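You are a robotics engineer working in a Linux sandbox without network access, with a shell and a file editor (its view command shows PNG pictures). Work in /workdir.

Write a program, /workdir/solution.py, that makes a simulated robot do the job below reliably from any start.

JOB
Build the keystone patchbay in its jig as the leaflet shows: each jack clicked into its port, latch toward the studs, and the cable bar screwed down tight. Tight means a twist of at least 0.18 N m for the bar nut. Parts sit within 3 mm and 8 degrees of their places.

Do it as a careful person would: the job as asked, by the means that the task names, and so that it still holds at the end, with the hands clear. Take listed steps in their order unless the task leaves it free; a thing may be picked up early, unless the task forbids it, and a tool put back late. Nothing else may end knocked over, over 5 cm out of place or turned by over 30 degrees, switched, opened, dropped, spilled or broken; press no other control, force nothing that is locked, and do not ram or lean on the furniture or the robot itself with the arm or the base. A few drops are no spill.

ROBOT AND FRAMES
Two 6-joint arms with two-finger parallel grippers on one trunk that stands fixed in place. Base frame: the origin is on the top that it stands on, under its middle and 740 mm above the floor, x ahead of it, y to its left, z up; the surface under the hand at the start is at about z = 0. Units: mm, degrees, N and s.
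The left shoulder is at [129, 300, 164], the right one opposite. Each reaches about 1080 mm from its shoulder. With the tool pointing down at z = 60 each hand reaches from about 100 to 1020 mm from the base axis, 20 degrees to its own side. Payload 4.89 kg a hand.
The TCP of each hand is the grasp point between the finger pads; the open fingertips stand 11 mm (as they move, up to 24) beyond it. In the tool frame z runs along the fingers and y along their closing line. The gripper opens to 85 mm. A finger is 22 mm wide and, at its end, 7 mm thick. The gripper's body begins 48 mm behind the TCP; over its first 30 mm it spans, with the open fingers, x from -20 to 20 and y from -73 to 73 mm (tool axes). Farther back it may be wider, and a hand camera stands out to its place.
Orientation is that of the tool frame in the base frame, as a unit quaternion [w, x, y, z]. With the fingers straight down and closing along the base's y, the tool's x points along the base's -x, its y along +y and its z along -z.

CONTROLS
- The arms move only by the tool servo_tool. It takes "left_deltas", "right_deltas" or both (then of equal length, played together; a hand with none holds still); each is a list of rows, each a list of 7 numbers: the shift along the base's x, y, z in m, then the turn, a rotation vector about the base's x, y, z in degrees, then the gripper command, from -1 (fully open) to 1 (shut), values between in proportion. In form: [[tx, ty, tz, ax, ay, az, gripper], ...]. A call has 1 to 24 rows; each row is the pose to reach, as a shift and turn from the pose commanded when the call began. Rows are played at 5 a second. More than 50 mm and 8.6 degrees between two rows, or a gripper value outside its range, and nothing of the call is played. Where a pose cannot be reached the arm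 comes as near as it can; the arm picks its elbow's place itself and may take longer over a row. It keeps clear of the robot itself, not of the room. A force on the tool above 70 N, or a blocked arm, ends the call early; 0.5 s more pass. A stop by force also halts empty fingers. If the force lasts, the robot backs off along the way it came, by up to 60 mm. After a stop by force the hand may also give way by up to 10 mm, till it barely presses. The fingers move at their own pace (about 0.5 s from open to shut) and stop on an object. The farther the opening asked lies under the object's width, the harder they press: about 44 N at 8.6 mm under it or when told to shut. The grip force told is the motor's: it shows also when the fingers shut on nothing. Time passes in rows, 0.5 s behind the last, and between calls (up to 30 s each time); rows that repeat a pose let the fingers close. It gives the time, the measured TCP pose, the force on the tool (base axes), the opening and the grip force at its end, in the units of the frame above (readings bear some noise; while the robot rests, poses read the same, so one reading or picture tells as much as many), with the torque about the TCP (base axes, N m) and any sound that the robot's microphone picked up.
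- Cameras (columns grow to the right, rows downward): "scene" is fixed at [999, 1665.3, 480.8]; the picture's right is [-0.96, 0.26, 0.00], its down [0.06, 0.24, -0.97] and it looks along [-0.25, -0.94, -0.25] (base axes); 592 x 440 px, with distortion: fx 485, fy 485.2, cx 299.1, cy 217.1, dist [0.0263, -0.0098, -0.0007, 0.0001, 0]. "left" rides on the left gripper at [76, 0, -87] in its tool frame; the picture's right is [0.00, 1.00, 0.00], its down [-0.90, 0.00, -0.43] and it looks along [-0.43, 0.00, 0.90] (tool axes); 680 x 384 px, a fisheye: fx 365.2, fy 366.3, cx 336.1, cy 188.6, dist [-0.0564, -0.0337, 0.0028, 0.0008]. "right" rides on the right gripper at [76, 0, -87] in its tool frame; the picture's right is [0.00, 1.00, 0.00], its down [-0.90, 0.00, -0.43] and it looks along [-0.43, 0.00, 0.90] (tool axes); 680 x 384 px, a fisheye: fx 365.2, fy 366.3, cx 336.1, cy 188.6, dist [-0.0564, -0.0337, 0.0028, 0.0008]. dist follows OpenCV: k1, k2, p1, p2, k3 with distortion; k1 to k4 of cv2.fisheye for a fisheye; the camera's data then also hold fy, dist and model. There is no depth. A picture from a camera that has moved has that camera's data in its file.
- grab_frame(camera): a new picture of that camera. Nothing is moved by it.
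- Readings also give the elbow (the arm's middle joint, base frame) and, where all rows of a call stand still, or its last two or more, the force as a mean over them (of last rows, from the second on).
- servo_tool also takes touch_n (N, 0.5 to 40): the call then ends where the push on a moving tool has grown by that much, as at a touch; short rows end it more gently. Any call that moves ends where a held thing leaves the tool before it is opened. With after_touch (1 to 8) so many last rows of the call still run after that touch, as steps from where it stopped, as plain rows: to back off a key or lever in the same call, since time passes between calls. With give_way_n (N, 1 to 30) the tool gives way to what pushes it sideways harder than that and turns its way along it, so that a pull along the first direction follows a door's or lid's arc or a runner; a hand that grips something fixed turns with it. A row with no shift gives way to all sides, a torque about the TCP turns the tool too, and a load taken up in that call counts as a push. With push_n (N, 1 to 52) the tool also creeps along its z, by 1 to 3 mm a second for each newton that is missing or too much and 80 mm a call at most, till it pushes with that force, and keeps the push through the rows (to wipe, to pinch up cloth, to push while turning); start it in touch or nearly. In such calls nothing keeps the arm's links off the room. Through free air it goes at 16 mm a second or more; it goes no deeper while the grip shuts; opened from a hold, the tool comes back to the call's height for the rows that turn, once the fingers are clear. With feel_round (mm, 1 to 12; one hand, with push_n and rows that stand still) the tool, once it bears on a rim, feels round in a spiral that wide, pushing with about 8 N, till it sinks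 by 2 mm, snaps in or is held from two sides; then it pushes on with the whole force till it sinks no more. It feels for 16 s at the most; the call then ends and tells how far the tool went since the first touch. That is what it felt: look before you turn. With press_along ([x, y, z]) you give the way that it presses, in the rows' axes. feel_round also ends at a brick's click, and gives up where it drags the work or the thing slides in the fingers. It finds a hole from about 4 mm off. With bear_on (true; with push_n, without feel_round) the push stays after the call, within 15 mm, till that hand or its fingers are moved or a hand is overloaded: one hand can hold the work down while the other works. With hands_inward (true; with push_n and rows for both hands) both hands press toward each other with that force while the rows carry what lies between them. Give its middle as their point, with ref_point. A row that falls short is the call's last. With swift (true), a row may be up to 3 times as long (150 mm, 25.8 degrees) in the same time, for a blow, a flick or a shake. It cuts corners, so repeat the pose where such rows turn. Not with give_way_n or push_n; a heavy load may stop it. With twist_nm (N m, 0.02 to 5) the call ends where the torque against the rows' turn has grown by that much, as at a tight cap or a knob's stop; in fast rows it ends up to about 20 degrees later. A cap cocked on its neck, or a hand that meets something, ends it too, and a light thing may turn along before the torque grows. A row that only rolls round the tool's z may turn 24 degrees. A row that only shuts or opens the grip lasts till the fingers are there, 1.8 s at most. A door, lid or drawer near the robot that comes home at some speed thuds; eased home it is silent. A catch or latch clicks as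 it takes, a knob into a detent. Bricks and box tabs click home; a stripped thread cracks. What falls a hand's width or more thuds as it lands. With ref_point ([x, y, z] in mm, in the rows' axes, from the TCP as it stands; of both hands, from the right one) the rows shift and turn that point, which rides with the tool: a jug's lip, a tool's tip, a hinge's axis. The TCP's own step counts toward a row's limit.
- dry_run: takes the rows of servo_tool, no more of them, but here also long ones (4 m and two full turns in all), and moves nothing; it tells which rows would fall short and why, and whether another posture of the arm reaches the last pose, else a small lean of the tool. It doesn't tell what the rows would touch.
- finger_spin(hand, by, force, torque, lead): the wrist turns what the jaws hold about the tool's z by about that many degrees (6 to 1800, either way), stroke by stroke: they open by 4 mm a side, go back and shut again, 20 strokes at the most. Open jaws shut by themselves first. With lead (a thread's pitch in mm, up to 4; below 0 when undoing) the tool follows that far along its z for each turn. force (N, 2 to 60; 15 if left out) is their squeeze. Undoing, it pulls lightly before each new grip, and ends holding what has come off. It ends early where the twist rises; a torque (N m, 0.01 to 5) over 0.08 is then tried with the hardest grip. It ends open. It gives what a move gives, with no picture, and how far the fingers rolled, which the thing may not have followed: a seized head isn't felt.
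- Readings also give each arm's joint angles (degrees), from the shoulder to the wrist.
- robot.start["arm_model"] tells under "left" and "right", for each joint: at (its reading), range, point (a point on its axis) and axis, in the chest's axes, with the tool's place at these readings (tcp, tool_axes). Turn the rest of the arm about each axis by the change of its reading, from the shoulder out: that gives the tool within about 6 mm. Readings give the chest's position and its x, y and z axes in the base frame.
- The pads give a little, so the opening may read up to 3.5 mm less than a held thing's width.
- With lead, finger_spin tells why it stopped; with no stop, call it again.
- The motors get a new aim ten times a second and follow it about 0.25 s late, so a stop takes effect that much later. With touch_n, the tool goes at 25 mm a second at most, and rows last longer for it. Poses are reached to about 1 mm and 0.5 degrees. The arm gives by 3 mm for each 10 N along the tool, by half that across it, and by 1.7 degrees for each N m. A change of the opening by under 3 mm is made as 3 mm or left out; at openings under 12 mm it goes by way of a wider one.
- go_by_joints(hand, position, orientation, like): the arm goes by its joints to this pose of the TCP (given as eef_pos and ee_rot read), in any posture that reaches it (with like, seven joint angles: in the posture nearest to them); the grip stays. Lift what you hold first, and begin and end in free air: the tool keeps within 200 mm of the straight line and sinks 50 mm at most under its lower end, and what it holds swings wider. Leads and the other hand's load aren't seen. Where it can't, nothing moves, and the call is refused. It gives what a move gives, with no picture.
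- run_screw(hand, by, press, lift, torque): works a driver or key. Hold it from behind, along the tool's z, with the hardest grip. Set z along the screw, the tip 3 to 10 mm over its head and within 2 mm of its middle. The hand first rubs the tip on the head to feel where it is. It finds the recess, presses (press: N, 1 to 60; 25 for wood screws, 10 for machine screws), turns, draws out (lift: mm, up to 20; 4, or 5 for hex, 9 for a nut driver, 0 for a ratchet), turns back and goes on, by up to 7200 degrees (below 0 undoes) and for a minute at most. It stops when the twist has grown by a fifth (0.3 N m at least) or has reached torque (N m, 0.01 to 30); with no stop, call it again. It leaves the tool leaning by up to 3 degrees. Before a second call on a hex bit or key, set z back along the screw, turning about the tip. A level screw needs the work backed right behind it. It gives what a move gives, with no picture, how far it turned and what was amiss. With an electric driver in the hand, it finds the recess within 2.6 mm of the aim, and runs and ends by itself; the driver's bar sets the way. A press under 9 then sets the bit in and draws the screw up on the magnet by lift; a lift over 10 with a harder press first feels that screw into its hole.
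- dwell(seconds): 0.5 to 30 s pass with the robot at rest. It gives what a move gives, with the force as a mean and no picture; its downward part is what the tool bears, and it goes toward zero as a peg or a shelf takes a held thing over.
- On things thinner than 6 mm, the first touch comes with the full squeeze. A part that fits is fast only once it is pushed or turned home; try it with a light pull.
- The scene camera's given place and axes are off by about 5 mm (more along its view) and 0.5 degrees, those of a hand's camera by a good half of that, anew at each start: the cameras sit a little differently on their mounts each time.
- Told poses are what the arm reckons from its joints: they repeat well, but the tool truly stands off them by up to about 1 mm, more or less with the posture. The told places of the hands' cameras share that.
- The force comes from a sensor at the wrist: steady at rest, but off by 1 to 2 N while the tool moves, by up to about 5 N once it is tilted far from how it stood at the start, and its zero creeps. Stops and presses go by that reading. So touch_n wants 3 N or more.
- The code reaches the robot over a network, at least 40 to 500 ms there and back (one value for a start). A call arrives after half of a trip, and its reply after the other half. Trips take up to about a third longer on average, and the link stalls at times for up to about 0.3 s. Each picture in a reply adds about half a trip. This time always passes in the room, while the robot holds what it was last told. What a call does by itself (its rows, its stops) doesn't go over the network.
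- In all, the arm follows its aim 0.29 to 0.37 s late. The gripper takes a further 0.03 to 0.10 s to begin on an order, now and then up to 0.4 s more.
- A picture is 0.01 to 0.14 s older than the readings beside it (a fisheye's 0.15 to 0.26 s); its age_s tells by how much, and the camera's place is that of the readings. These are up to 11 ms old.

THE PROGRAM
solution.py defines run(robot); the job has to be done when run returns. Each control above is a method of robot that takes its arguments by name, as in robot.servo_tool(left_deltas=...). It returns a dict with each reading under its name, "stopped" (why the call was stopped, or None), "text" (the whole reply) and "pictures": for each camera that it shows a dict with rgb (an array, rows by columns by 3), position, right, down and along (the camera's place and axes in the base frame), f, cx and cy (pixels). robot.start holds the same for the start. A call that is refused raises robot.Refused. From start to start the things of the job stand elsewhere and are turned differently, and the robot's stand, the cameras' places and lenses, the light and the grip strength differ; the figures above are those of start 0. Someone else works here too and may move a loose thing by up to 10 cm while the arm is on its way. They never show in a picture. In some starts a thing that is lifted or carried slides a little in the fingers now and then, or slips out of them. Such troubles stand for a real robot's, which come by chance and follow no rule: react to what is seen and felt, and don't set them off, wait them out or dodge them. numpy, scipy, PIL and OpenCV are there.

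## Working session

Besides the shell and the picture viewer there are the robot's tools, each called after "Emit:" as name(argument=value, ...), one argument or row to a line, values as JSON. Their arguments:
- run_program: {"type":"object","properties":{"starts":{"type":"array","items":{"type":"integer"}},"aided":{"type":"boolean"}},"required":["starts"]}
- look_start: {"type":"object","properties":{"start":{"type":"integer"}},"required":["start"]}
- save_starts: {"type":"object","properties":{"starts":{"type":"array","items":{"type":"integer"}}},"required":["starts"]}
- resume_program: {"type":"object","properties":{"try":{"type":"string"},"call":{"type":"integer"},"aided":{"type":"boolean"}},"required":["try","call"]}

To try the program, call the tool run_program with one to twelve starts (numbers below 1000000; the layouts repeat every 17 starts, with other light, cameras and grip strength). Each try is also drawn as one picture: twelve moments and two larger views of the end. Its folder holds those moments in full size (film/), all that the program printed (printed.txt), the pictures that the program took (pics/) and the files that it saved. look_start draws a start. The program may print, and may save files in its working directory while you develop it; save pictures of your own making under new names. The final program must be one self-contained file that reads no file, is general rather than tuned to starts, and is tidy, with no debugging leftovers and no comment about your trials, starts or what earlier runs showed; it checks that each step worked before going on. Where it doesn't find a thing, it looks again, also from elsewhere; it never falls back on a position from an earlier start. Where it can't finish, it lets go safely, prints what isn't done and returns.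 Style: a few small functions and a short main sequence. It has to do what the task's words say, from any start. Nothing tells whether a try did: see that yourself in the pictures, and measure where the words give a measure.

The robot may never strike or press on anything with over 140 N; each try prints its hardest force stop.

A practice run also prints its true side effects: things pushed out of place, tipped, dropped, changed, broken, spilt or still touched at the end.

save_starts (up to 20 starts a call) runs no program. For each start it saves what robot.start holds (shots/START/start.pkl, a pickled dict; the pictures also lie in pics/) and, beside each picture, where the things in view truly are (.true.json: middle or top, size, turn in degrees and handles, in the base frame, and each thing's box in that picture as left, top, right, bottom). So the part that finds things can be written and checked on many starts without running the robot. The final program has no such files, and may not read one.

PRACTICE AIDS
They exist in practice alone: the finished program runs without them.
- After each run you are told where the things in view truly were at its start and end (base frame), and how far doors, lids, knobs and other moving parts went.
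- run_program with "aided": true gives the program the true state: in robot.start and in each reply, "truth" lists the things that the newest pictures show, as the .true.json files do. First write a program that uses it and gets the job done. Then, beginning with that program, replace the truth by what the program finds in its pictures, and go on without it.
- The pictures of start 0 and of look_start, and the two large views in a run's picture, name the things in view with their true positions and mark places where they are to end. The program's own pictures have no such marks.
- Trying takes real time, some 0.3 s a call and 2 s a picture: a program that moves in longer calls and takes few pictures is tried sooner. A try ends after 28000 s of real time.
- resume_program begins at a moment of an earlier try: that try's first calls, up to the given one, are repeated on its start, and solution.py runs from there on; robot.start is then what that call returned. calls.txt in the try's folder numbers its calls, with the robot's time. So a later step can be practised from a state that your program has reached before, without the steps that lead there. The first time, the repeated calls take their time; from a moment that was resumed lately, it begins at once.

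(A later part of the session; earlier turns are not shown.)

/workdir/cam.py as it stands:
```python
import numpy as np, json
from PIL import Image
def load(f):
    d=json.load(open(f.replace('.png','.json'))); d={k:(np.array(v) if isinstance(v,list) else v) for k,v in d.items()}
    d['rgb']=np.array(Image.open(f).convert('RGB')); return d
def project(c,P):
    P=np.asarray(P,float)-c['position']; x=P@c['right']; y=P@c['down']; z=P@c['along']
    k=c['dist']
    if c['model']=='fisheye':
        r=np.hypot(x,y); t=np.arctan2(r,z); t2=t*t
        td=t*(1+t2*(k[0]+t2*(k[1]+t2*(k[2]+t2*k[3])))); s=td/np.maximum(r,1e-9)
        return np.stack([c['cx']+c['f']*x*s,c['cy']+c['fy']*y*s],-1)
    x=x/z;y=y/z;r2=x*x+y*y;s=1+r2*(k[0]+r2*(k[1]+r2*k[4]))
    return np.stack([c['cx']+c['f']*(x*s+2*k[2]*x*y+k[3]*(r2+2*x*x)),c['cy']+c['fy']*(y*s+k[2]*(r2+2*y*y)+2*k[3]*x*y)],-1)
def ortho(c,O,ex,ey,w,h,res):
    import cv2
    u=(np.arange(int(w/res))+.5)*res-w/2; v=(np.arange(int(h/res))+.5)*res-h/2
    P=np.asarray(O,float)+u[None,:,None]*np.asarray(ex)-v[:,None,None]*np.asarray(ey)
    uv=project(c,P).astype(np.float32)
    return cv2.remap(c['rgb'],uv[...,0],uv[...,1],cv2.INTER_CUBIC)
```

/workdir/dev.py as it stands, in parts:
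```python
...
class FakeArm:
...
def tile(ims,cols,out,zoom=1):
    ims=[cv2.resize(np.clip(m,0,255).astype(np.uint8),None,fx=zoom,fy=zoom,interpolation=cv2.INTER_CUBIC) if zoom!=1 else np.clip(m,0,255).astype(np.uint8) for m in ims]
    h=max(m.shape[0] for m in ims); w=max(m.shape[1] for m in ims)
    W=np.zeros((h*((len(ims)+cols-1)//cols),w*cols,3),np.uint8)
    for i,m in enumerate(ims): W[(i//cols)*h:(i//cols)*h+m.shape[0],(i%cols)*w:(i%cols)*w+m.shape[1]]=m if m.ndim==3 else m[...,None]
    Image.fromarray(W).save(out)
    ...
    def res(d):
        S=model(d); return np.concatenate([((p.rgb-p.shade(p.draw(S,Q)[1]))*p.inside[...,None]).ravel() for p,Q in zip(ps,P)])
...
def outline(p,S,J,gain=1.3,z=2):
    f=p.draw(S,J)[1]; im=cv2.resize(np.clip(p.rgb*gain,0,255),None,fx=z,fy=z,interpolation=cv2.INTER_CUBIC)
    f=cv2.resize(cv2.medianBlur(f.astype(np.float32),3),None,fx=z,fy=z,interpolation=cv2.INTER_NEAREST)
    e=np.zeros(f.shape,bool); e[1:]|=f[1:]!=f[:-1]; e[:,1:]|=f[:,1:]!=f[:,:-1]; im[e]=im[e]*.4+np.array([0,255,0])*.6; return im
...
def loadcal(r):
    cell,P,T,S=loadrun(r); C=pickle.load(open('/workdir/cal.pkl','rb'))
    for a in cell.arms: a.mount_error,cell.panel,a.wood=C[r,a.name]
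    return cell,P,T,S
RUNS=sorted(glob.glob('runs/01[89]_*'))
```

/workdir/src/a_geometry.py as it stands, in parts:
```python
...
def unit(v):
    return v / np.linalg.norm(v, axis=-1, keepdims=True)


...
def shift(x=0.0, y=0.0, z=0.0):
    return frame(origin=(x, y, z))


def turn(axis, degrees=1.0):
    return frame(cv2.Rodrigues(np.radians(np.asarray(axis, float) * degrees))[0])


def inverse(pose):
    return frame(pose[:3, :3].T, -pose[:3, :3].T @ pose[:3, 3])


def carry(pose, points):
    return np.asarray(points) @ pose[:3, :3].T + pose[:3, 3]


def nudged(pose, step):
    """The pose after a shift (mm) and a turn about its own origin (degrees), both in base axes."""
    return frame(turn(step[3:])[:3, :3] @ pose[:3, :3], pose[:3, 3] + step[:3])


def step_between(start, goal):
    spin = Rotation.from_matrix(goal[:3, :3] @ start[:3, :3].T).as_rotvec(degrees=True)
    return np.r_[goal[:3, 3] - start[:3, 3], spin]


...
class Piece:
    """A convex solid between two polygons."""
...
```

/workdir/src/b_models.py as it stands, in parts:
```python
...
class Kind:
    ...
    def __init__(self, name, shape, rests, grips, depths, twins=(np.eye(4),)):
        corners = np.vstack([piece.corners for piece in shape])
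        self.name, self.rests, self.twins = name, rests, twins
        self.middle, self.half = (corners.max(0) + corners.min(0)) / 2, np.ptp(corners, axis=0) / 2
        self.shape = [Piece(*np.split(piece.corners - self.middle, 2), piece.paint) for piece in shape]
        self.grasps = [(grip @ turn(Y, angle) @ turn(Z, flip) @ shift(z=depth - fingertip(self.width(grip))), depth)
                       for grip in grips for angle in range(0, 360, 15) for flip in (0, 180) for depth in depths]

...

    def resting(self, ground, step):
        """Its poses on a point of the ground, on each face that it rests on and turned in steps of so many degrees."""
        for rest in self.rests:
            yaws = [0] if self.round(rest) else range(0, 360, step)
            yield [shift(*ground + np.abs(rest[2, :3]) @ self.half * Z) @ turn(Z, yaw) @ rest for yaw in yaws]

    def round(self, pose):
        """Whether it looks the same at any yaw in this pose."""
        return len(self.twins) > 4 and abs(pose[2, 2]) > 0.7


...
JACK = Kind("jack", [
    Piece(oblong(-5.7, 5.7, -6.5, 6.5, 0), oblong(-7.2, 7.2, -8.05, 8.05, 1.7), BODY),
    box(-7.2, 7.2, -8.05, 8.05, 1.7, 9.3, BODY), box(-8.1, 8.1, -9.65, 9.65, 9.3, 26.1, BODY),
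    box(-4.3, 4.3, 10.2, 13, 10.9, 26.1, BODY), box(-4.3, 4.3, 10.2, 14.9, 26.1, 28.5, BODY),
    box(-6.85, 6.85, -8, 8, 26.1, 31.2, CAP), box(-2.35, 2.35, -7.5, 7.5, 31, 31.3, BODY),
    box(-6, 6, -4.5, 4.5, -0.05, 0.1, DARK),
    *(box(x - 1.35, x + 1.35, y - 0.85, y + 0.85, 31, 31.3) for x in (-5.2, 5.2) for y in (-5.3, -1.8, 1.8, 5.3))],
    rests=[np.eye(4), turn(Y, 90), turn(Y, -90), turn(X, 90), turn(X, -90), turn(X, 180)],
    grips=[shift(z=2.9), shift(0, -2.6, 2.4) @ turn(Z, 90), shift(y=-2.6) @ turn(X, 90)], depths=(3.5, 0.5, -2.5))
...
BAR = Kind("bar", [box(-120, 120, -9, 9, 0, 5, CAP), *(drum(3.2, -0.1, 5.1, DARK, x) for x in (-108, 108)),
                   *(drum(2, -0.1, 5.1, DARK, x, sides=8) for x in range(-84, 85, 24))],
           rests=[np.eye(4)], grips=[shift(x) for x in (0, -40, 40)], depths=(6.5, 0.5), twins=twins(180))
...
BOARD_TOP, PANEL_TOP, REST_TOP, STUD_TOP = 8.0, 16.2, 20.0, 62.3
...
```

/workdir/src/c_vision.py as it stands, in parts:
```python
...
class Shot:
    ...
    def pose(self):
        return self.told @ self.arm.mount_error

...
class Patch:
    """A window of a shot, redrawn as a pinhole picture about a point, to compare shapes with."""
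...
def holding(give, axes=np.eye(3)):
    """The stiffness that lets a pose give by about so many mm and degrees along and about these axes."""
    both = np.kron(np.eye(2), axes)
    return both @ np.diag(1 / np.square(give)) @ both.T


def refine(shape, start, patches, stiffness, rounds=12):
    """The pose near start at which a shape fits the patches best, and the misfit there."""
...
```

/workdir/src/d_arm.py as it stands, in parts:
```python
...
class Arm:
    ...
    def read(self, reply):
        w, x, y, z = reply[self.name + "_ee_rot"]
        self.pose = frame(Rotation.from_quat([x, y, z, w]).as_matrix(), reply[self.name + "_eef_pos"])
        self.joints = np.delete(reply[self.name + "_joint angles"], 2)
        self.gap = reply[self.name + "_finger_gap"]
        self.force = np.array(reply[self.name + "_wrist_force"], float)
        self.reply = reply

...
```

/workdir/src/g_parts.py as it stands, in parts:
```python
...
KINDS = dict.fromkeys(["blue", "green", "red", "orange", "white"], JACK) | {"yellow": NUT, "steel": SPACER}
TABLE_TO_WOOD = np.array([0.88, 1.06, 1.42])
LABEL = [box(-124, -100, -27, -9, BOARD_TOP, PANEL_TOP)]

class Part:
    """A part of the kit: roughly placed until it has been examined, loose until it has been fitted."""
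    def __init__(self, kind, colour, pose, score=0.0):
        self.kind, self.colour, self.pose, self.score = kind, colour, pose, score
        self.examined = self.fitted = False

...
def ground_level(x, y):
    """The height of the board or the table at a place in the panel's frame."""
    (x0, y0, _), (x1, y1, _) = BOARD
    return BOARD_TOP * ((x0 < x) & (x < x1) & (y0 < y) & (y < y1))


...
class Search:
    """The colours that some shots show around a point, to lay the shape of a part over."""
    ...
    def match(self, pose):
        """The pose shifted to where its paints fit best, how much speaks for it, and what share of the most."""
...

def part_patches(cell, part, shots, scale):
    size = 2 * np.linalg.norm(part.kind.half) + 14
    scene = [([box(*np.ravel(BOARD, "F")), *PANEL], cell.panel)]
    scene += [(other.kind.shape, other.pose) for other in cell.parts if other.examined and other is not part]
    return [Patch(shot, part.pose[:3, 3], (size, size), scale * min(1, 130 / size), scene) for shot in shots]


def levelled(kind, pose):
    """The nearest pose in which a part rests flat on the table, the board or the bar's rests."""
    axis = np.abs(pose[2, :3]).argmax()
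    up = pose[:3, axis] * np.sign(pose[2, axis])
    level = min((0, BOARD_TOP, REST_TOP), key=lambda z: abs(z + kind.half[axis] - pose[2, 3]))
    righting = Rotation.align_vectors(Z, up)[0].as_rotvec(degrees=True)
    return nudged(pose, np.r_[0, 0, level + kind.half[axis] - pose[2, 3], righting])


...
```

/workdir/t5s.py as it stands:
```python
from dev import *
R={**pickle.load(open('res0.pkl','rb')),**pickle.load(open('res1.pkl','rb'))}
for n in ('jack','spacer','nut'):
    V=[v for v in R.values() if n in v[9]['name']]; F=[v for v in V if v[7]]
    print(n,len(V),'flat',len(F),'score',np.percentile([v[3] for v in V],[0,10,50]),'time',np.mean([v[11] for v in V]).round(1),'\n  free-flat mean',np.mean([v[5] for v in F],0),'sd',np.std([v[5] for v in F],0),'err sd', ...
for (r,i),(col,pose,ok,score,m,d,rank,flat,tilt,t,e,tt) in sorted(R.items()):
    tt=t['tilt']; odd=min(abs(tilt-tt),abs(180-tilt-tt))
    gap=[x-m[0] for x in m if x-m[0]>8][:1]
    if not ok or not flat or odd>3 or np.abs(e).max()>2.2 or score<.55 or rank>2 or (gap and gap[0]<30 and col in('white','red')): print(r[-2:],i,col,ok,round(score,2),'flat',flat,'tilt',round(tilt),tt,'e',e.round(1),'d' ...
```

View /workdir/v/a0.png

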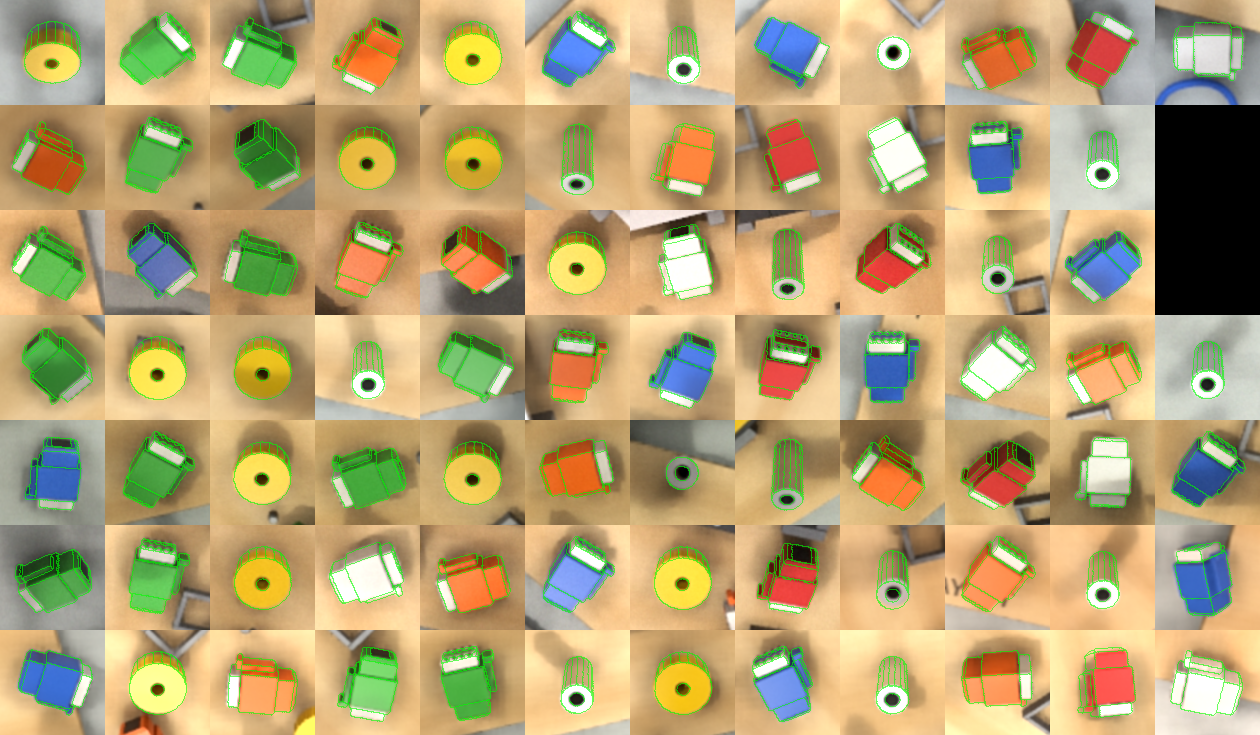

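```bash
cd /workdir; python3 t5s.py; cat ex7.py; cat ex_common.py
```

```text
jack 110 flat 99 score [0.47 0.74 0.88] time 1.9 
  free-flat mean [ 0.02  0.05 -0.31 -0.09  0.14  0.02] sd [0.15 0.15 0.47 1.14 1.3  0.31] err sd [0.55 0.62 0.14] [1.33 1.76 1.9 ]
spacer 28 flat 7 score [0.71 0.76 0.8 ] time 0.7 
  free-flat mean [-0.05 -0.08 -0.89 -0.68 -0.11  0.66] sd [0.29 0.22 0.43 0.55 0.37 1.82] err sd [0.39 0.68 0.  ] [0.69 1.3  0.1 ]
nut 25 flat 11 score [0.63 0.89 0.95] time 0.7 
  free-flat mean [ 0.13  0.25 -0.57  1.17 -0.57 -1.67] sd [0.18 0.16 0.32 0.7  1.2  2.38] err sd [0.33 0.6  0.29] [0.78 1.59 1.4 ]
17 0 yellow True 0.9 flat False tilt 1 0 e [-0.7 -0.7 -1. ] d [ -0.2  -0.1  -0.6  -1.4   0.  -11.2] rank 0 [  0. 952. 952. 965.]
17 2 green True 0.93 flat False tilt 92 90 e [-0.1 -0.5 -1.1] d [ 0.   0.6  0.8  5.2 -1.1  0.2] rank 0 [  0. 315. 562. 567.]
17 4 yellow True 0.97 flat False tilt 1 0 e [ 0.2 -0.2 -1. ] d [-0.   0.2 -0.6  0.7 -0.3 -6.2] rank 0 [  0. 544. 544. 647.]
17 6 steel True 0.76 flat False tilt 1 0 e [-0.3  0.3  0.1] d [-0.2 -0.1  0.  -0.4  0.6 18.6] rank 0 [   0. 1136. 1156. 1156.]
17 7 blue True 0.93 flat False tilt 91 90 e [-0.9  0.2 -1.4] d [-0.3 -0.4 -0.5 -4.6  3.8  0.3] rank 0 [  0. 115. 160. 191.]
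17 8 steel True 0.77 flat False tilt 1 0 e [-0.7  0.1 -0.5] d [ -0.2  -0.   -0.6  -0.4   0.8 -12.8] rank 0 [  0. 678. 679.]
17 10 red True 0.92 flat False tilt 111 109 e [-0.1 -0.3 -0.1] d [  0.3  -0.3  -3.2 -20.4  17.7  -1.5] rank 2 [  0. 208. 693. 964.]
17 11 white True 0.47 flat True tilt 90 90 e [ 0.4 -0.2 -0.9] d [ 0.1  0.1  0.3  0.2 -2.2 -0.2] rank 1 [  0. 104. 307. 343.]
21 3 yellow True 0.98 flat False tilt 1 0 e [ 0.4  0.1 -1.1] d [ 0.1  0.3 -0.7  1.2 -0.2 -9. ] rank 0 [  0. 584. 584. 796.]
21 4 steel True 0.75 flat False tilt 1 0 e [ 0.8  0.1 -0.7] d [ 0.4  0.  -0.8 -0.7 -0.4 -6.5] rank 0 [  0. 791. 791. 945.]
21 9 steel True 0.8 flat False tilt 1 0 e [-0.1  0.3 -0.2] d [  0.3  -0.1  -0.3  -0.6  -0.1 -12.8] rank 0 [  0. 794. 794.]
21 11 red True 0.98 flat False tilt 109 107 e [-0.9 -0.7  0.2] d [-1.2 -0.1  3.1 -2.5 18.5  0.9] rank 0 [   0.  430.  916. 1079.]
18 3 yellow True 0.96 flat False tilt 2 0 e [ 0.2 -0.8 -1.1] d [  0.5  -0.   -0.7   0.2  -2.  -13.2] rank 0 [  0. 516. 516. 518.]
18 4 yellow True 0.97 flat False tilt 4 0 e [ 0.1 -0.6 -1.4] d [ 0.7  0.2 -1.   1.7 -3.2 -9.8] rank 0 [  0. 507. 507. 530.]
18 5 steel True 0.77 flat False tilt 1 0 e [ 0.3 -0.1 -0.5] d [ -0.2   0.1  -0.6   0.1   1.1 -23.4] rank 0 [  0. 725. 725. 881.]
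18 6 orange True 0.86 flat False tilt 89 90 e [-0.4  2.1  4.4] d [-0.3  1.7  5.3 14.   5.3  0. ] rank 0 [  0.  70. 321. 368.]
18 8 white True 1.06 flat False tilt 83 90 e [ 0.  -0.4 -0.2] d [-0.3 -0.3  0.7 -5.8  4.7 -0.2] rank 0 [  0. 145. 225. 441.]
19 0 green True 0.83 flat False tilt 110 108 e [4.7 1.1 1.6] d [  2.2   0.1  -1.5  22.1 -19.8  -3. ] rank 2 [  0. 131. 192. 406.]
19 5 yellow True 0.86 flat False tilt 0 0 e [ 0.2  0.1 -0.8] d [-0.   0.3 -0.4  0.3  0.3  6.7] rank 0 [  0. 599. 599. 608.]
19 8 steel True 0.87 flat False tilt 9 0 e [-0.6 -1.9  1.4] d [-0.9 -2.4  1.3 -8.   3.7 10.2] rank 0 [  0. 868. 868.]
19 10 steel True 0.76 flat False tilt 1 0 e [ 0.2  0.2 -0.3] d [  0.1  -0.2  -0.4  -0.8  -0.1 -11.4] rank 0 [  0. 847. 847. 861.]
20 5 yellow True 0.94 flat False tilt 3 0 e [ 0.9  0.3 -1.7] d [  0.5   0.6  -1.3   2.5  -1.4 -10.8] rank 0 [  0. 545. 545. 612.]
20 7 steel True 0.8 flat False tilt 0 0 e [ 1.4  0.6 -0.8] d [-0.4  0.6 -0.9 -0.2 -0.2  7.4] rank 0 [   0. 1286. 1289. 1312.]
22 0 green True 0.56 flat False tilt 89 82 e [3.  3.  3.3] d [  0.2   0.8  -1.8  10.2 -18.4   1. ] rank 2 [  0.  64.  72. 212.]
22 9 steel True 0.85 flat False tilt 1 0 e [ 1.  -1.1 -0.7] d [  0.2  -0.2  -0.8  -0.8  -0.4 -12.8] rank 0 [  0. 654. 654. 883.]
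22 11 white True 0.52 flat True tilt 90 90 e [-0.7  0.1 -0.9] d [ 0.1  0.3 -1.   0.2  0.5  0.1] rank 1 [  0. 161. 453. 482.]
23 3 steel True 0.79 flat False tilt 1 0 e [ 0.1 -0.5 -0.1] d [-0.2 -0.1 -0.2 -0.4  1.2 16.9] rank 0 [  0. 882. 882. 987.]
23 11 steel True 0.86 flat False tilt 1 0 e [ 0.  -0.8 -1. ] d [ -0.1   0.   -1.1  -1.    0.1 -10.9] rank 0 [   0.  978.  978. 1134.]
24 1 yellow True 0.96 flat False tilt 2 0 e [ 0.1 -0.  -0.6] d [ 0.2  0.2 -0.2  1.3 -1.1 -7.9] rank 0 [  0. 722. 722. 725.]
24 11 steel True 0.88 flat False tilt 7 0 e [-1.5 -2.2 -0.5] d [ -1.3  -1.8  -0.6  -6.2   4.  -18.4] rank 0 [  0. 548. 548.]
25 2 yellow True 0.94 flat False tilt 2 0 e [-0.1  0.2 -0.8] d [ 0.3  0.2 -0.4  1.4 -1.6 -7. ] rank 0 [  0. 679. 679. 762.]
25 7 steel True 0.92 flat False tilt 1 0 e [-0.1 -0.7  0.1] d [-0.1 -0.4  0.  -1.3  0.1 -6.1] rank 0 [  0. 680. 680. 708.]
25 10 white True 0.98 flat False tilt 81 90 e [ 0.5 -0.7 -1.5] d [-0.2 -0.6 -0.6 -9.1  2.4 -0.1] rank 0 [  0. 316. 331. 335.]
27 2 yellow True 0.93 flat False tilt 2 0 e [-1.   0.  -0.6] d [ 0.3 -0.  -0.2  0.1 -1.7 -4.8] rank 0 [  0. 536. 536. 567.]
27 5 steel True 0.77 flat False tilt 1 0 e [-0.5 -0.1 -0.3] d [  0.3  -0.3  -0.4  -1.   -1.  -13.4] rank 0 [   0.  989.  989. 1149.]
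27 7 steel True 0.84 flat False tilt 17 0 e [-2.9 -4.6  2.4] d [ -0.3  -0.6   2.3 -16.1   4.5  -1.1] rank 0 [  0. 795. 795. 870.]
28 10 steel True 0.78 flat False tilt 1 0 e [-0.4 -1.4 -1.4] d [-0.1  0.5 -1.5 -0.7 -0.3 11.1] rank 0 [   0. 1057. 1057.]
28 11 blue True 0.85 flat False tilt 104 100 e [-1.9 -0.5 -6.6] d [ -0.5   0.   -2.9 -26.3  22.7   2.8] rank 2 [  0. 107. 316. 538.]
29 2 yellow True 0.95 flat False tilt 2 0 e [ 0.5 -0.2 -0.8] d [  0.3   0.1  -0.4   0.9  -1.4 -10.5] rank 0 [  0. 541. 541. 628.]
29 5 yellow True 0.92 flat False tilt 2 0 e [-0.1  0.  -1.3] d [ 0.3  0.4 -0.9  1.3 -1.5 -7.1] rank 0 [  0. 570. 570. 676.]
29 8 steel True 0.85 flat False tilt 2 0 e [ 0.4 -0.2 -1.2] d [  0.   -0.4  -1.3  -1.5  -0.4 -31.3] rank 0 [  0. 713. 713. 955.]
30 5 steel True 0.89 flat False tilt 1 0 e [ 0.5  0.5 -0.6] d [  0.5  -0.   -0.7   0.8  -1.1 -13.6] rank 0 [  0. 812. 812. 875.]
30 6 yellow True 1.03 flat False tilt 3 0 e [-0.1 -0.3 -1.6] d [-0.1  0.6 -1.2  2.8 -0.2 -7.4] rank 0 [  0. 926. 926. 955.]
30 8 steel True 0.79 flat False tilt 1 0 e [-0.3 -0.7 -0.2] d [  0.1  -0.2  -0.3  -0.7  -0.1 -18. ] rank 0 [   0.  964.  964. 1065.]
30 10 red True 0.64 flat False tilt 88 90 e [-0.9  2.5  9.6] d [-1.3  1.2 -1.5 16.2 14.4 -0.6] rank 0 [  0. 133. 230. 287.]
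31 0 yellow True 1.02 flat False tilt 2 0 e [-0.1  0.5 -0.6] d [ -0.2   0.1  -0.2   0.9   1.7 -12. ] rank 0 [   0. 1006. 1006.]
31 6 steel True 0.73 flat False tilt 1 0 e [0.6 0.3 0.2] d [  0.3   0.1   0.1   0.5  -1.  -12.3] rank 0 [  0. 702. 702. 831.]
31 7 steel True 0.8 flat False tilt 2 0 e [ 0.7 -0.5 -0.1] d [  0.7  -0.2  -0.2  -0.5  -2.2 -21.9] rank 0 [  0. 720. 720. 763.]
def nut(robot): return [(x['centre'],x['yaw']) for x in robot.grab_frame(camera='left').get('truth',[]) if 'nut' in x['name']][0]
def run(robot):
    L,R=arms(robot); t0=time.time(); L.opening=0
    home=L.pose@turn(Z,-60); L.aim=shift(0,0,-.3*L.force[2])@L.pose; W=60; total=0; cur=W
    for i in range(16):
        h=home@shift(0,0,total/360)
        L.servo([h@turn(Z,cur)]*2+[h@turn(Z,a) for a in np.linspace(cur,-W,7)[1:]],36); cur=-W
        L.servo([L.aim]*2,21)
        st=L.servo([h@shift(0,0,(a+W)/360)@turn(Z,a) for a in np.linspace(-W,W,7)[1:]],twist_nm=.2); say(L,'stroke'); cur=step_between(np.eye(4),inverse(home)@L.pose)[5]; total+=cur+W
        print(total,round(time.time()-t0))
    print(nut(robot)); done=0
    for i in range(4):
        h=home@shift(0,0,total/360)
        L.servo([L.aim]*2+[h@turn(Z,a) for a in np.linspace(cur,-W,7)[1:]],36); cur=-W
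        L.servo([L.aim]*2,0)
        while cur<W:
            step=12 if not done else 5
            cur+=step; total+=step
            L.servo([home@shift(0,0,total/360)@turn(Z,cur)]*4); a=L.reply['left_wrist_torque']; hd=[l for l in L.reply['text'].split('\n') if 'heard' in l]
            print(round(total),a,L.force,L.gap,hd,nut(robot) if done or abs(a[2])>.15 else '')
            if a[2]>.15: done+=1
            if done>18 or hd: return


import pickle, re, time
np.set_printoptions(suppress=True,precision=2,linewidth=200)
def keep(s,tag):
    pickle.dump(dict(lens=s.lens,gap=s.gap,name=s.arm.name,pose=s.arm.pose),open(f'{tag}.pkl','wb')); return s
def jgo(A,goal,opening=None):
    q=goal if np.ndim(goal)==1 else A.solve(goal)
    if q is None: print('no ik',goal[:3,3]); return False
    poses=[A.skeleton(j)[0] for j in A.swing(A.joints,q)]
    if np.ndim(goal)==2: poses[-1]=goal
    if not A.rehearse(poses): print('rehearse fails',A.name,poses[-1][:3,3]); return False
    A.follow(poses,opening); return True
def arms(robot):
    L=Arm(robot,'left'); R=Arm(robot,'right'); L.other=R; R.other=L; return L,R
def viewing(target,yaw,lean,dist):
    pose=pointing((0,0,0),yaw,lean); c=pose@CAMERA_MOUNT
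    return shift(*(np.array(target)-dist*c[:3,2]-c[:3,3]))@pose
PARK={'left':np.array([-160,-5,98,93,90,-100.]),'right':np.array([-35,-5,98,93,90,0.])}
def say(A,tag,goal=None):
    r=A.reply; n=A.name
    print(tag,'t',r['time_s'],'pos',A.pose[:3,3],'err',None if goal is None else step_between(goal,A.pose),'F',A.force,'T',r[n+'_wrist_torque'],'gap',A.gap,'grip',r[n+'_grip_force'],'stop',r['stopped'],[l for l in r['text'].split('\n') if 'sound' in l.lower() or 'heard' in l.lower()])
def refit(shape,pose,shots,centre,size,prior,scene=(),its=(1,1,1,1,1,3,3,3,3,3,3)):
    for sc in its:
        H=np.diag(prior).astype(float); g=0; tot=0
        for s in shots:
            m,h,b=Patch(s,carry(pose,centre),size,sc,scene).compare(shape,pose); H=H+h; g=g+b; tot+=m
        pose=nudged(pose,1.3*np.linalg.solve(H,g))
    return pose,tot
def fitjack(J,shots,prior=(.1,.1,.1,.1,.1,.1)): return refit(JACK,J,shots,[0,2,16],(52,52),prior)
def grasp(angle,flip,z=19,depth=0,y=2.6):
    # tool in jack frame: angle 0 = from the cap, +90 = from +x
    return shift(0,y,z)@turn(Y,180+angle)@turn(Z,180*flip)@shift(0,0,depth-fingertip(24))
def showhand(A,J,tag):
    print(tag,'jack in tool',carry(inverse(A.pose)@J,[0,2.6,19]),'\n',(inverse(A.pose)@J)[:3,:3])
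```

```bash
cd /workdir; cat > t6.py <<'E'
from dev import *
R={**pickle.load(open('res0.pkl','rb')),**pickle.load(open('res1.pkl','rb'))}
ims=[]
for s,i in [(17,10),(21,11),(19,0),(22,0),(28,11),(18,6),(30,10)]:
    r=[x for x in RUNS if x.endswith(str(s))][0]; cell,P,T,S=loadcal(r); t=T[i]
    print(s,i,carry(inverse(cell.panel),t['centre']),t, [S[f'p{i}_{k}'].pose[:3,3]-t['centre'] for k in (0,1)])
    row=[]
    for k in (0,1):
        p=Patch(S[f'p{i}_{k}'],np.array(t['centre']),(60,60),3); row+=[p.rgb*1.2,outline(p,JACK.shape,R[r,i][1],1.2,1)]
    ims+=row
tile(ims,8,'v/a.png')
E
python3 t6.py
```

```text
17 10 [-349.51  -19.92   12.9 ] {'name': 'panel jack', 'centre': [529.0, 639.0, 13.0], 'size': [17.0, 25.0, 32.0], 'yaw': 45.0, 'tilt': 109, 'foot_top_z': [-3.0, 29.0]} [array([-34.59,  60.04, 149.76]), array([-33.65, -59.89, 149.36])]
21 11 [-353.55  128.62   10.75] {'name': 'panel jack', 'centre': [603.0, 502.0, 11.0], 'size': [17.0, 25.0, 32.0], 'yaw': 7.0, 'tilt': 107, 'foot_top_z': [-1.0, 24.0]} [array([ 39.66, -66.18, 161.21]), array([-76.9 ,  -1.61, 161.61])]
19 0 [348.68  48.09  13.13] {'name': 'panel jack', 'centre': [87.0, 95.0, 13.0], 'size': [17.0, 25.0, 32.0], 'yaw': -135.0, 'tilt': 108, 'foot_top_z': [-4.0, 30.0]} [array([  0.42, -73.58, 153.18]), array([-73.97,   0.45, 152.78])]
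22 0 [358.77 128.71  11.07] {'name': 'panel jack', 'centre': [101.0, -5.0, 11.0], 'size': [17.0, 25.0, 32.0], 'yaw': -147.0, 'tilt': 82, 'foot_top_z': [-3.0, 26.0]} [array([ 70.07, -39.64, 163.36]), array([ -3.19,  -3.41, 182.3 ])]
28 11 [-346.13    9.52   15.86] {'name': 'panel jack', 'centre': [547.0, 617.0, 16.0], 'size': [17.0, 25.0, 32.0], 'yaw': 59.0, 'tilt': 100, 'foot_top_z': [-1.0, 33.0]} [array([ 64.31, -37.5 , 151.06]), array([-65.83, -37.92, 150.46])]
18 6 [-173.47  -32.38   16.96] {'name': 'panel jack', 'centre': [397.0, 522.0, 17.0], 'size': [17.0, 25.0, 32.0], 'yaw': 61.0, 'tilt': 90, 'foot_top_z': [8.0, 25.0]} [array([ -0.92,   0.31, 178.35]), array([ -0.32,   1.21, 178.65])]
30 10 [-289.88  147.27   17.04] {'name': 'panel jack', 'centre': [571.0, 444.0, 17.0], 'size': [17.0, 25.0, 32.0], 'yaw': 78.0, 'tilt': 90, 'foot_top_z': [8.0, 25.0]} [array([  0.78,   0.77, 168.01]), array([  0.78,   0.77, 168.11])]
```

View /workdir/v/a.png

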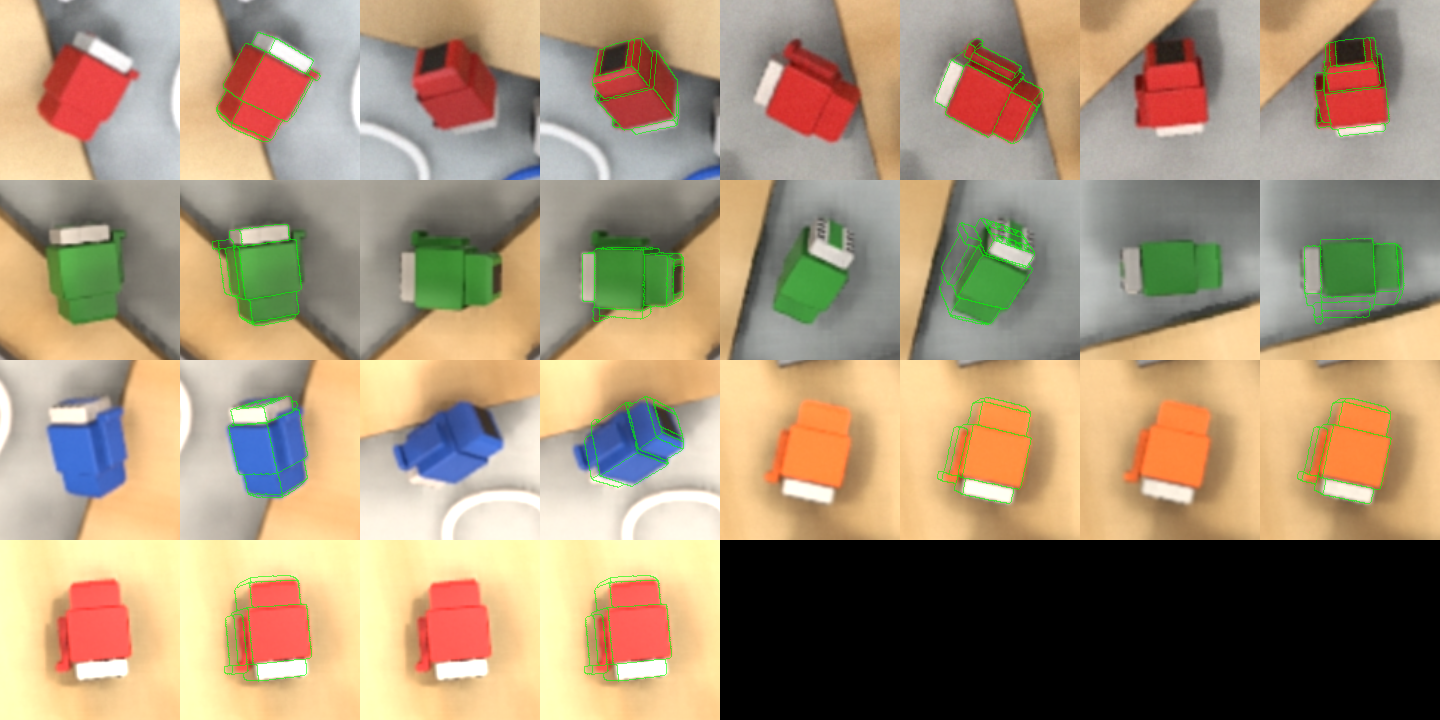

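```bash
cd /workdir; python3 - <<'E'
import re
s=open('src/b_models.py').read()
s=s.replace('''    def resting(self, ground, step):
        """Its poses on a point of the ground, on each face that it rests on and turned in steps of so many degrees."""
        for rest in self.rests:
            yaws = [0] if self.round(rest) else range(0, 360, step)
            yield [shift(*ground + np.abs(rest[2, :3]) @ self.half * Z) @ turn(Z, yaw) @ rest for yaw in yaws]
''','''    def lowered(self, pose, level):
        """The pose raised or lowered until the part touches this level."""
        return shift(z=level - carry(pose, self.corners)[:, 2].min()) @ pose

    def resting(self, ground, step):
        """Its poses on a point of the ground, on each face that it rests on and turned in steps of so many degrees."""
        for rest in self.rests:
            yaws = [0] if self.round(rest) else range(0, 360, step)
            yield [self.lowered(shift(*ground) @ turn(Z, yaw) @ rest, ground[2]) for yaw in yaws]
''')
s=s.replace('''        self.shape = [Piece(*np.split(piece.corners - self.middle, 2), piece.paint) for piece in shape]
''','''        self.shape = [Piece(*np.split(piece.corners - self.middle, 2), piece.paint) for piece in shape]
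        self.corners = corners - self.middle
''')
s=s.replace("turn(X, 90), turn(X, -90), turn(X, 180)]","turn(X, 90), turn(X, -83), turn(X, 180)]")
open('src/b_models.py','w').write(s)
s=open('src/g_parts.py').read()
i=s.index('def levelled')
s=s[:i]+'''def best_fit(cell, part, shots, search, guesses, give):
    """Refine some guesses of a part's pose as far as they may give; the least cost and the pose with it."""
    def cost(fit):
        return fit[1] - COLOUR_WEIGHT * search.match(fit[0])[1]

    if part.kind.round(guesses[0]):
        give = (*give[:5], 1e-3)
    patches = part_patches(cell, part, guesses[0], shots, 1)
    rough, _ = min((refine(part.kind.shape, pose, patches, holding(give)) for pose in guesses), key=cost)
    fine = refine(part.kind.shape, rough, part_patches(cell, part, rough, shots, 2), holding(give))
    return cost(fine) / len(shots), fine[0]


def examine(cell, part, shots, reach=14):
    """Find just how a part lies from close shots of it; whether it is there at all."""
    kind, search, guesses = part.kind, Search(part, shots, reach), []
    x, y, _ = carry(inverse(cell.panel), part.pose[:3, 3])
    levels = [REST_TOP] if kind is BAR else sorted({ground_level(x + a, y + b) for a in (-25, 25) for b in (-25, 25)})
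    for level in levels:
        for poses in kind.resting(np.r_[part.pose[:2, 3], level], 5 if kind is BAR else 12):
            matches = [search.match(pose) for pose in poses]
            scores = np.array([score for _, score, _ in matches])
            guesses += itertools.compress(matches, scores == ndimage.maximum_filter1d(scores, 3, mode="wrap"))
    if max(share for _, _, share in guesses) < 0.25:
        return False
    guesses = [pose for pose, _, _ in sorted(guesses, key=lambda guess: -guess[1])[:8]]
    flat_cost, flat = best_fit(cell, part, shots, search, guesses, ON_THE_FLAT)
    free_cost, free = best_fit(cell, part, shots, search, [flat], (5, 5, 3, 5, 5, 5))
    part.debug = [flat_cost, free_cost]
    if len(levels) > 1 or free_cost < flat_cost - LEANING_GAIN:
        tilts = [np.r_[0, 0, 0, 22 * unit(np.array([a, b, 0]))] for a in (-1, 0, 1) for b in (-1, 0, 1) if a or b]
        matches = [search.match(kind.lowered(nudged(pose, tilt), levels[0])) for pose in guesses for tilt in tilts]
        guesses = [free] + [pose for pose, _, _ in sorted(matches, key=lambda guess: -guess[1])[:8]]
        free_cost, free = best_fit(cell, part, shots, search, guesses, (5, 5, 3, 8, 8, 8))
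    part.debug += [free_cost, step_between(flat, free)]
    part.flat = free_cost > flat_cost - LEANING_GAIN
    part.pose, part.examined = flat if part.flat else free, True
    part.score = search.match(part.pose)[2]
    return part.score > 0.35
'''
s=s.replace("def part_patches(cell, part, shots, scale):","def part_patches(cell, part, pose, shots, scale):").replace("Patch(shot, part.pose[:3, 3], (size","Patch(shot, pose[:3, 3], (size")
s=s.replace("LABEL = [","COLOUR_WEIGHT, LEANING_GAIN = 4.0, 60.0\nLABEL = [").replace("self.examined = self.fitted = False","self.examined = self.flat = self.fitted = False")
open('src/g_parts.py','w').write(s)
E
cat > t5.py <<'E'
from dev import *
import sys
LAB=pickle.load(open('lab.pkl','rb')); res={}
k=int(sys.argv[1])
for r in RUNS[k::2]:
    cell,P,T,S=loadcal(r)
    for i,t in enumerate(T):
        col,pose=LAB[r][i]; p=Part(KINDS[col],col,pose); t0=time.time(); sh=[S[f'p{i}_{k}'] for k in (0,1)]
        ok=examine(cell,p,sh)
        if not p.examined: print(r[-2:],i,col,'not there'); continue
        tilt=np.degrees(np.arccos(p.pose[2,2])); e=p.pose[:3,3]-t['centre']
        base=np.degrees(np.arccos(min(1,unit(sh[0].pose[:3,3]-p.pose[:3,3])@unit(sh[1].pose[:3,3]-p.pose[:3,3]))))
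        res[r,i]=(col,p.pose,ok,p.score,p.debug,base,p.flat,tilt,t,e,time.time()-t0)
pickle.dump(res,open(f'res{k}.pkl','wb'))
E
cat > t5s.py <<'E'
from dev import *
R={**pickle.load(open('res0.pkl','rb')),**pickle.load(open('res1.pkl','rb'))}
for n in ('jack','spacer','nut'):
    V=[v for v in R.values() if n in v[8]['name']]; F=[v for v in V if v[6]]
    print(n,len(V),'flat',len(F),'score',np.percentile([v[3] for v in V],[0,10,50]),'time',np.mean([v[10] for v in V]).round(1),'gain',np.percentile([v[4][0]-v[4][2] for v in F],[0,50,90,100]),'err sd',np.std([v[9] for v in F],0),np.abs([v[9] for v in F]).max(0))
for (r,i),(col,pose,ok,score,dbg,base,flat,tilt,t,e,tt) in sorted(R.items()):
    tt=t['tilt']; odd=min(abs(tilt-tt),abs(180-tilt-tt))
    if not ok or not flat or odd>3 or np.abs(e).max()>2.2 or score<.55: print(r[-2:],i,col,ok,round(score,2),'flat',flat,'tilt',round(tilt),tt,'e',e.round(1),'base',round(base),'gain',round(dbg[0]-dbg[1]),round(dbg[0]-dbg[2]),dbg[3].round(1))
E
export OMP_NUM_THREADS=1; (python3 t5.py 0 & python3 t5.py 1; wait); python3 t5s.py
```

```text
19 3 yellow not there
27 0 blue not there
jack 110 flat 94 score [0.47 0.76 0.89] time 2.8 gain [-287.69    9.11   44.07   59.9 ] err sd [0.55 0.61 0.08] [1.29 1.76 0.9 ]
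spacer 28 flat 13 score [0.72 0.75 0.81] time 1.0 gain [-196.08    1.87   39.85   45.21] err sd [0.53 0.41 0.  ] [1.6  0.89 0.1 ]
nut 25 flat 18 score [0.64 0.9  0.96] time 0.8 gain [-5.13 22.42 45.11 57.38] err sd [0.42 0.51 0.23] [1.26 1.59 1.4 ]
17 0 yellow True 0.9 flat False tilt 1 0 e [-0.7 -0.7 -1. ] base 43 gain 71 71 [-0.2 -0.1 -0.6 -1.   0.2 -0. ]
17 2 green True 0.94 flat False tilt 92 90 e [-0.1 -0.4 -1. ] base 44 gain 208 214 [ 0.   0.7  0.9  5.4 -1.1 -0. ]
17 8 steel True 0.77 flat False tilt 0 0 e [-0.5  0.1 -0.5] base 43 gain 67 61 [-0.  -0.  -0.6 -0.1  0.4  0. ]
17 10 red True 0.92 flat False tilt 111 109 e [-0.2 -0.3 -0. ] base 43 gain 607 864 [   4.6   -0.6   -3.1   -5.5 -160.    29.7]
17 11 white True 0.47 flat True tilt 90 90 e [ 0.5 -0.2 -0.9] base 42 gain 17 12 [ 0.1  0.2  0.3  0.5 -2.3 -0.3]
21 4 steel True 0.75 flat False tilt 1 0 e [ 0.7  0.1 -0.6] base 43 gain 73 69 [ 0.3 -0.  -0.7 -0.7 -0.2  0. ]
21 11 red True 0.98 flat False tilt 109 107 e [-0.9 -0.7  0.2] base 44 gain 626 624 [-1.4 -0.   3.1 -2.5 18.5  0.5]
18 4 yellow True 0.96 flat False tilt 4 0 e [ 0.1 -0.7 -1.4] base 43 gain 84 88 [ 0.7  0.2 -1.   1.3 -3.5  0.1]
18 7 red True 0.79 flat False tilt 91 90 e [-0.   0.5 -1.8] base 42 gain 82 86 [-0.   0.3 -0.9  1.1 -0.8 -0.1]
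18 10 steel True 0.84 flat False tilt 0 0 e [ 0.4 -0.9 -1.2] base 44 gain 140 139 [ 0.3 -0.6 -1.3 -0.2  0.3 -0. ]
19 0 green True 0.96 flat False tilt 108 108 e [-0.1  1.  -0.4] base 36 gain -34 763 [ -2.5  -0.   -3.5 -14.3 156.2  25.4]
20 0 green True 0.94 flat False tilt 92 90 e [ 0.4 -0.4 -2.1] base 43 gain 97 112 [ 0.3  0.3 -1.2 -0.8  1.7  0.3]
20 1 blue True 0.83 flat False tilt 90 90 e [ 0.5  0.2 -2. ] base 43 gain 78 66 [ 0.2  0.3 -1.1  1.8  0.8  0.5]
20 5 yellow True 0.94 flat False tilt 3 0 e [ 0.9  0.2 -1.6] base 43 gain 125 118 [ 0.4  0.5 -1.2  2.1 -1.8 -0.2]
20 7 steel True 0.79 flat False tilt 1 0 e [ 1.5  0.5 -0.8] base 58 gain 143 140 [-0.1  0.5 -0.9 -0.4 -0.5 -0. ]
20 9 steel True 0.83 flat False tilt 1 0 e [-0.4  0.4 -0.8] base 44 gain 146 134 [-0.  -0.  -0.9 -0.9 -0.3 -0.2]
22 2 orange True 1.0 flat False tilt 90 90 e [ 0.2 -0.8 -3. ] base 26 gain 72 68 [-0.6  0.5 -2.1  0.7 -0.7 -0.6]
22 5 yellow True 0.96 flat False tilt 1 0 e [ 0.2 -0.4 -1.4] base 45 gain 65 62 [ 0.   0.4 -1.   1.1 -0.6  0. ]
22 7 steel True 0.89 flat False tilt 0 0 e [ 0.7 -1.2 -1.1] base 45 gain 130 126 [ 0.1  0.2 -1.2 -0.3  0.1  0. ]
22 9 steel True 0.85 flat False tilt 1 0 e [ 1.  -1.2 -0.8] base 45 gain 94 95 [ 0.1 -0.2 -0.9 -1.  -0.1  0.1]
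22 10 red True 0.93 flat False tilt 91 90 e [ 0.8 -1.  -1.8] base 45 gain 100 106 [ 0.2  0.1 -0.9 -1.1  0.7  0.1]
22 11 white True 0.52 flat True tilt 90 90 e [-0.8  0.1 -0.9] base 42 gain 71 53 [ 0.1  0.2 -1.1 -0.6  0.5  0.3]
23 11 steel True 0.86 flat False tilt 1 0 e [ 0.1 -0.8 -1. ] base 45 gain 145 139 [ 0.1 -0.1 -1.1 -1.  -0.1  0. ]
24 5 yellow True 0.97 flat False tilt 1 0 e [ 0.1 -1.1 -1.2] base 43 gain 83 73 [ 0.3  0.3 -0.8  1.  -0.8 -0.2]
24 11 steel True 0.88 flat False tilt 7 0 e [-1.4 -2.1 -0.4] base 44 gain 127 132 [-1.1 -1.7 -0.5 -5.3  4.4  0.1]
25 6 steel True 0.92 flat False tilt 2 0 e [-0.3 -0.5 -0.5] base 44 gain 65 68 [ 0.1 -0.2 -0.6 -1.6 -0.1 -0. ]
25 9 red True 0.88 flat False tilt 92 90 e [ 0.5 -0.3 -1.6] base 40 gain 75 74 [ 0.3  0.4 -0.7  0.2  1.6  0.6]
28 6 yellow True 0.96 flat False tilt 2 0 e [ 0.7 -0.6 -1.2] base 41 gain 75 73 [-0.   0.4 -0.8  1.7  0.3 -0. ]
28 7 red True 0.84 flat False tilt 91 90 e [ 0.3 -1.1 -1.3] base 20 gain 77 78 [ 0.1  0.3 -0.4 -1.8  0.1  0. ]
28 8 steel True 0.79 flat False tilt 1 0 e [-0.1 -0.8 -1.4] base 45 gain 180 178 [-0.6  0.1 -1.5 -0.5 -0.1  0.3]
28 9 orange True 0.95 flat False tilt 91 90 e [-0.2 -0.6 -1.7] base 45 gain 72 73 [-0.1  0.3 -0.8  1.2  0.2 -0.3]
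28 10 steel True 0.77 flat False tilt 1 0 e [-0.4 -1.4 -1.4] base 45 gain 218 224 [ 0.2  0.1 -1.5 -0.6 -0.3 -0. ]
28 11 blue True 0.94 flat False tilt 102 100 e [-0.7 -1.4 -2. ] base 45 gain -9 696 [  0.6   0.4  -2.1 -33.7  21.4  -1. ]
29 5 yellow True 0.92 flat False tilt 2 0 e [-0.1  0.  -1.4] base 45 gain 117 123 [ 0.4  0.4 -1.   1.1 -1.2 -0.1]
29 8 steel True 0.86 flat False tilt 2 0 e [ 0.7 -0.2 -1.3] base 45 gain 195 182 [ 0.3 -0.4 -1.4 -1.7 -0.8 -0.2]
29 9 blue True 0.83 flat False tilt 89 88 e [ 0.2  0.6 -1. ] base 43 gain 84 69 [-0.2  0.1  0.9  3.1  1.7  0.4]
29 10 steel True 0.82 flat False tilt 1 0 e [ 0.2  0.7 -0.7] base 44 gain 88 78 [-0.1  0.1 -0.8 -0.6  0.   0.1]
30 3 green True 0.95 flat False tilt 91 90 e [-0.6 -0.2 -2. ] base 43 gain 113 107 [ 0.2  0.3 -1.1  0.6  0.9  0.5]
30 5 steel True 0.89 flat False tilt 1 0 e [ 0.6  0.4 -0.6] base 43 gain 67 60 [ 0.6  0.  -0.7  0.5 -1.3 -0. ]
31 2 orange True 0.89 flat False tilt 90 89 e [ 0.8  0.5 -1.1] base 43 gain 129 128 [-0.6 -0.3  0.8 -2.6  3.7 -0.4]
```

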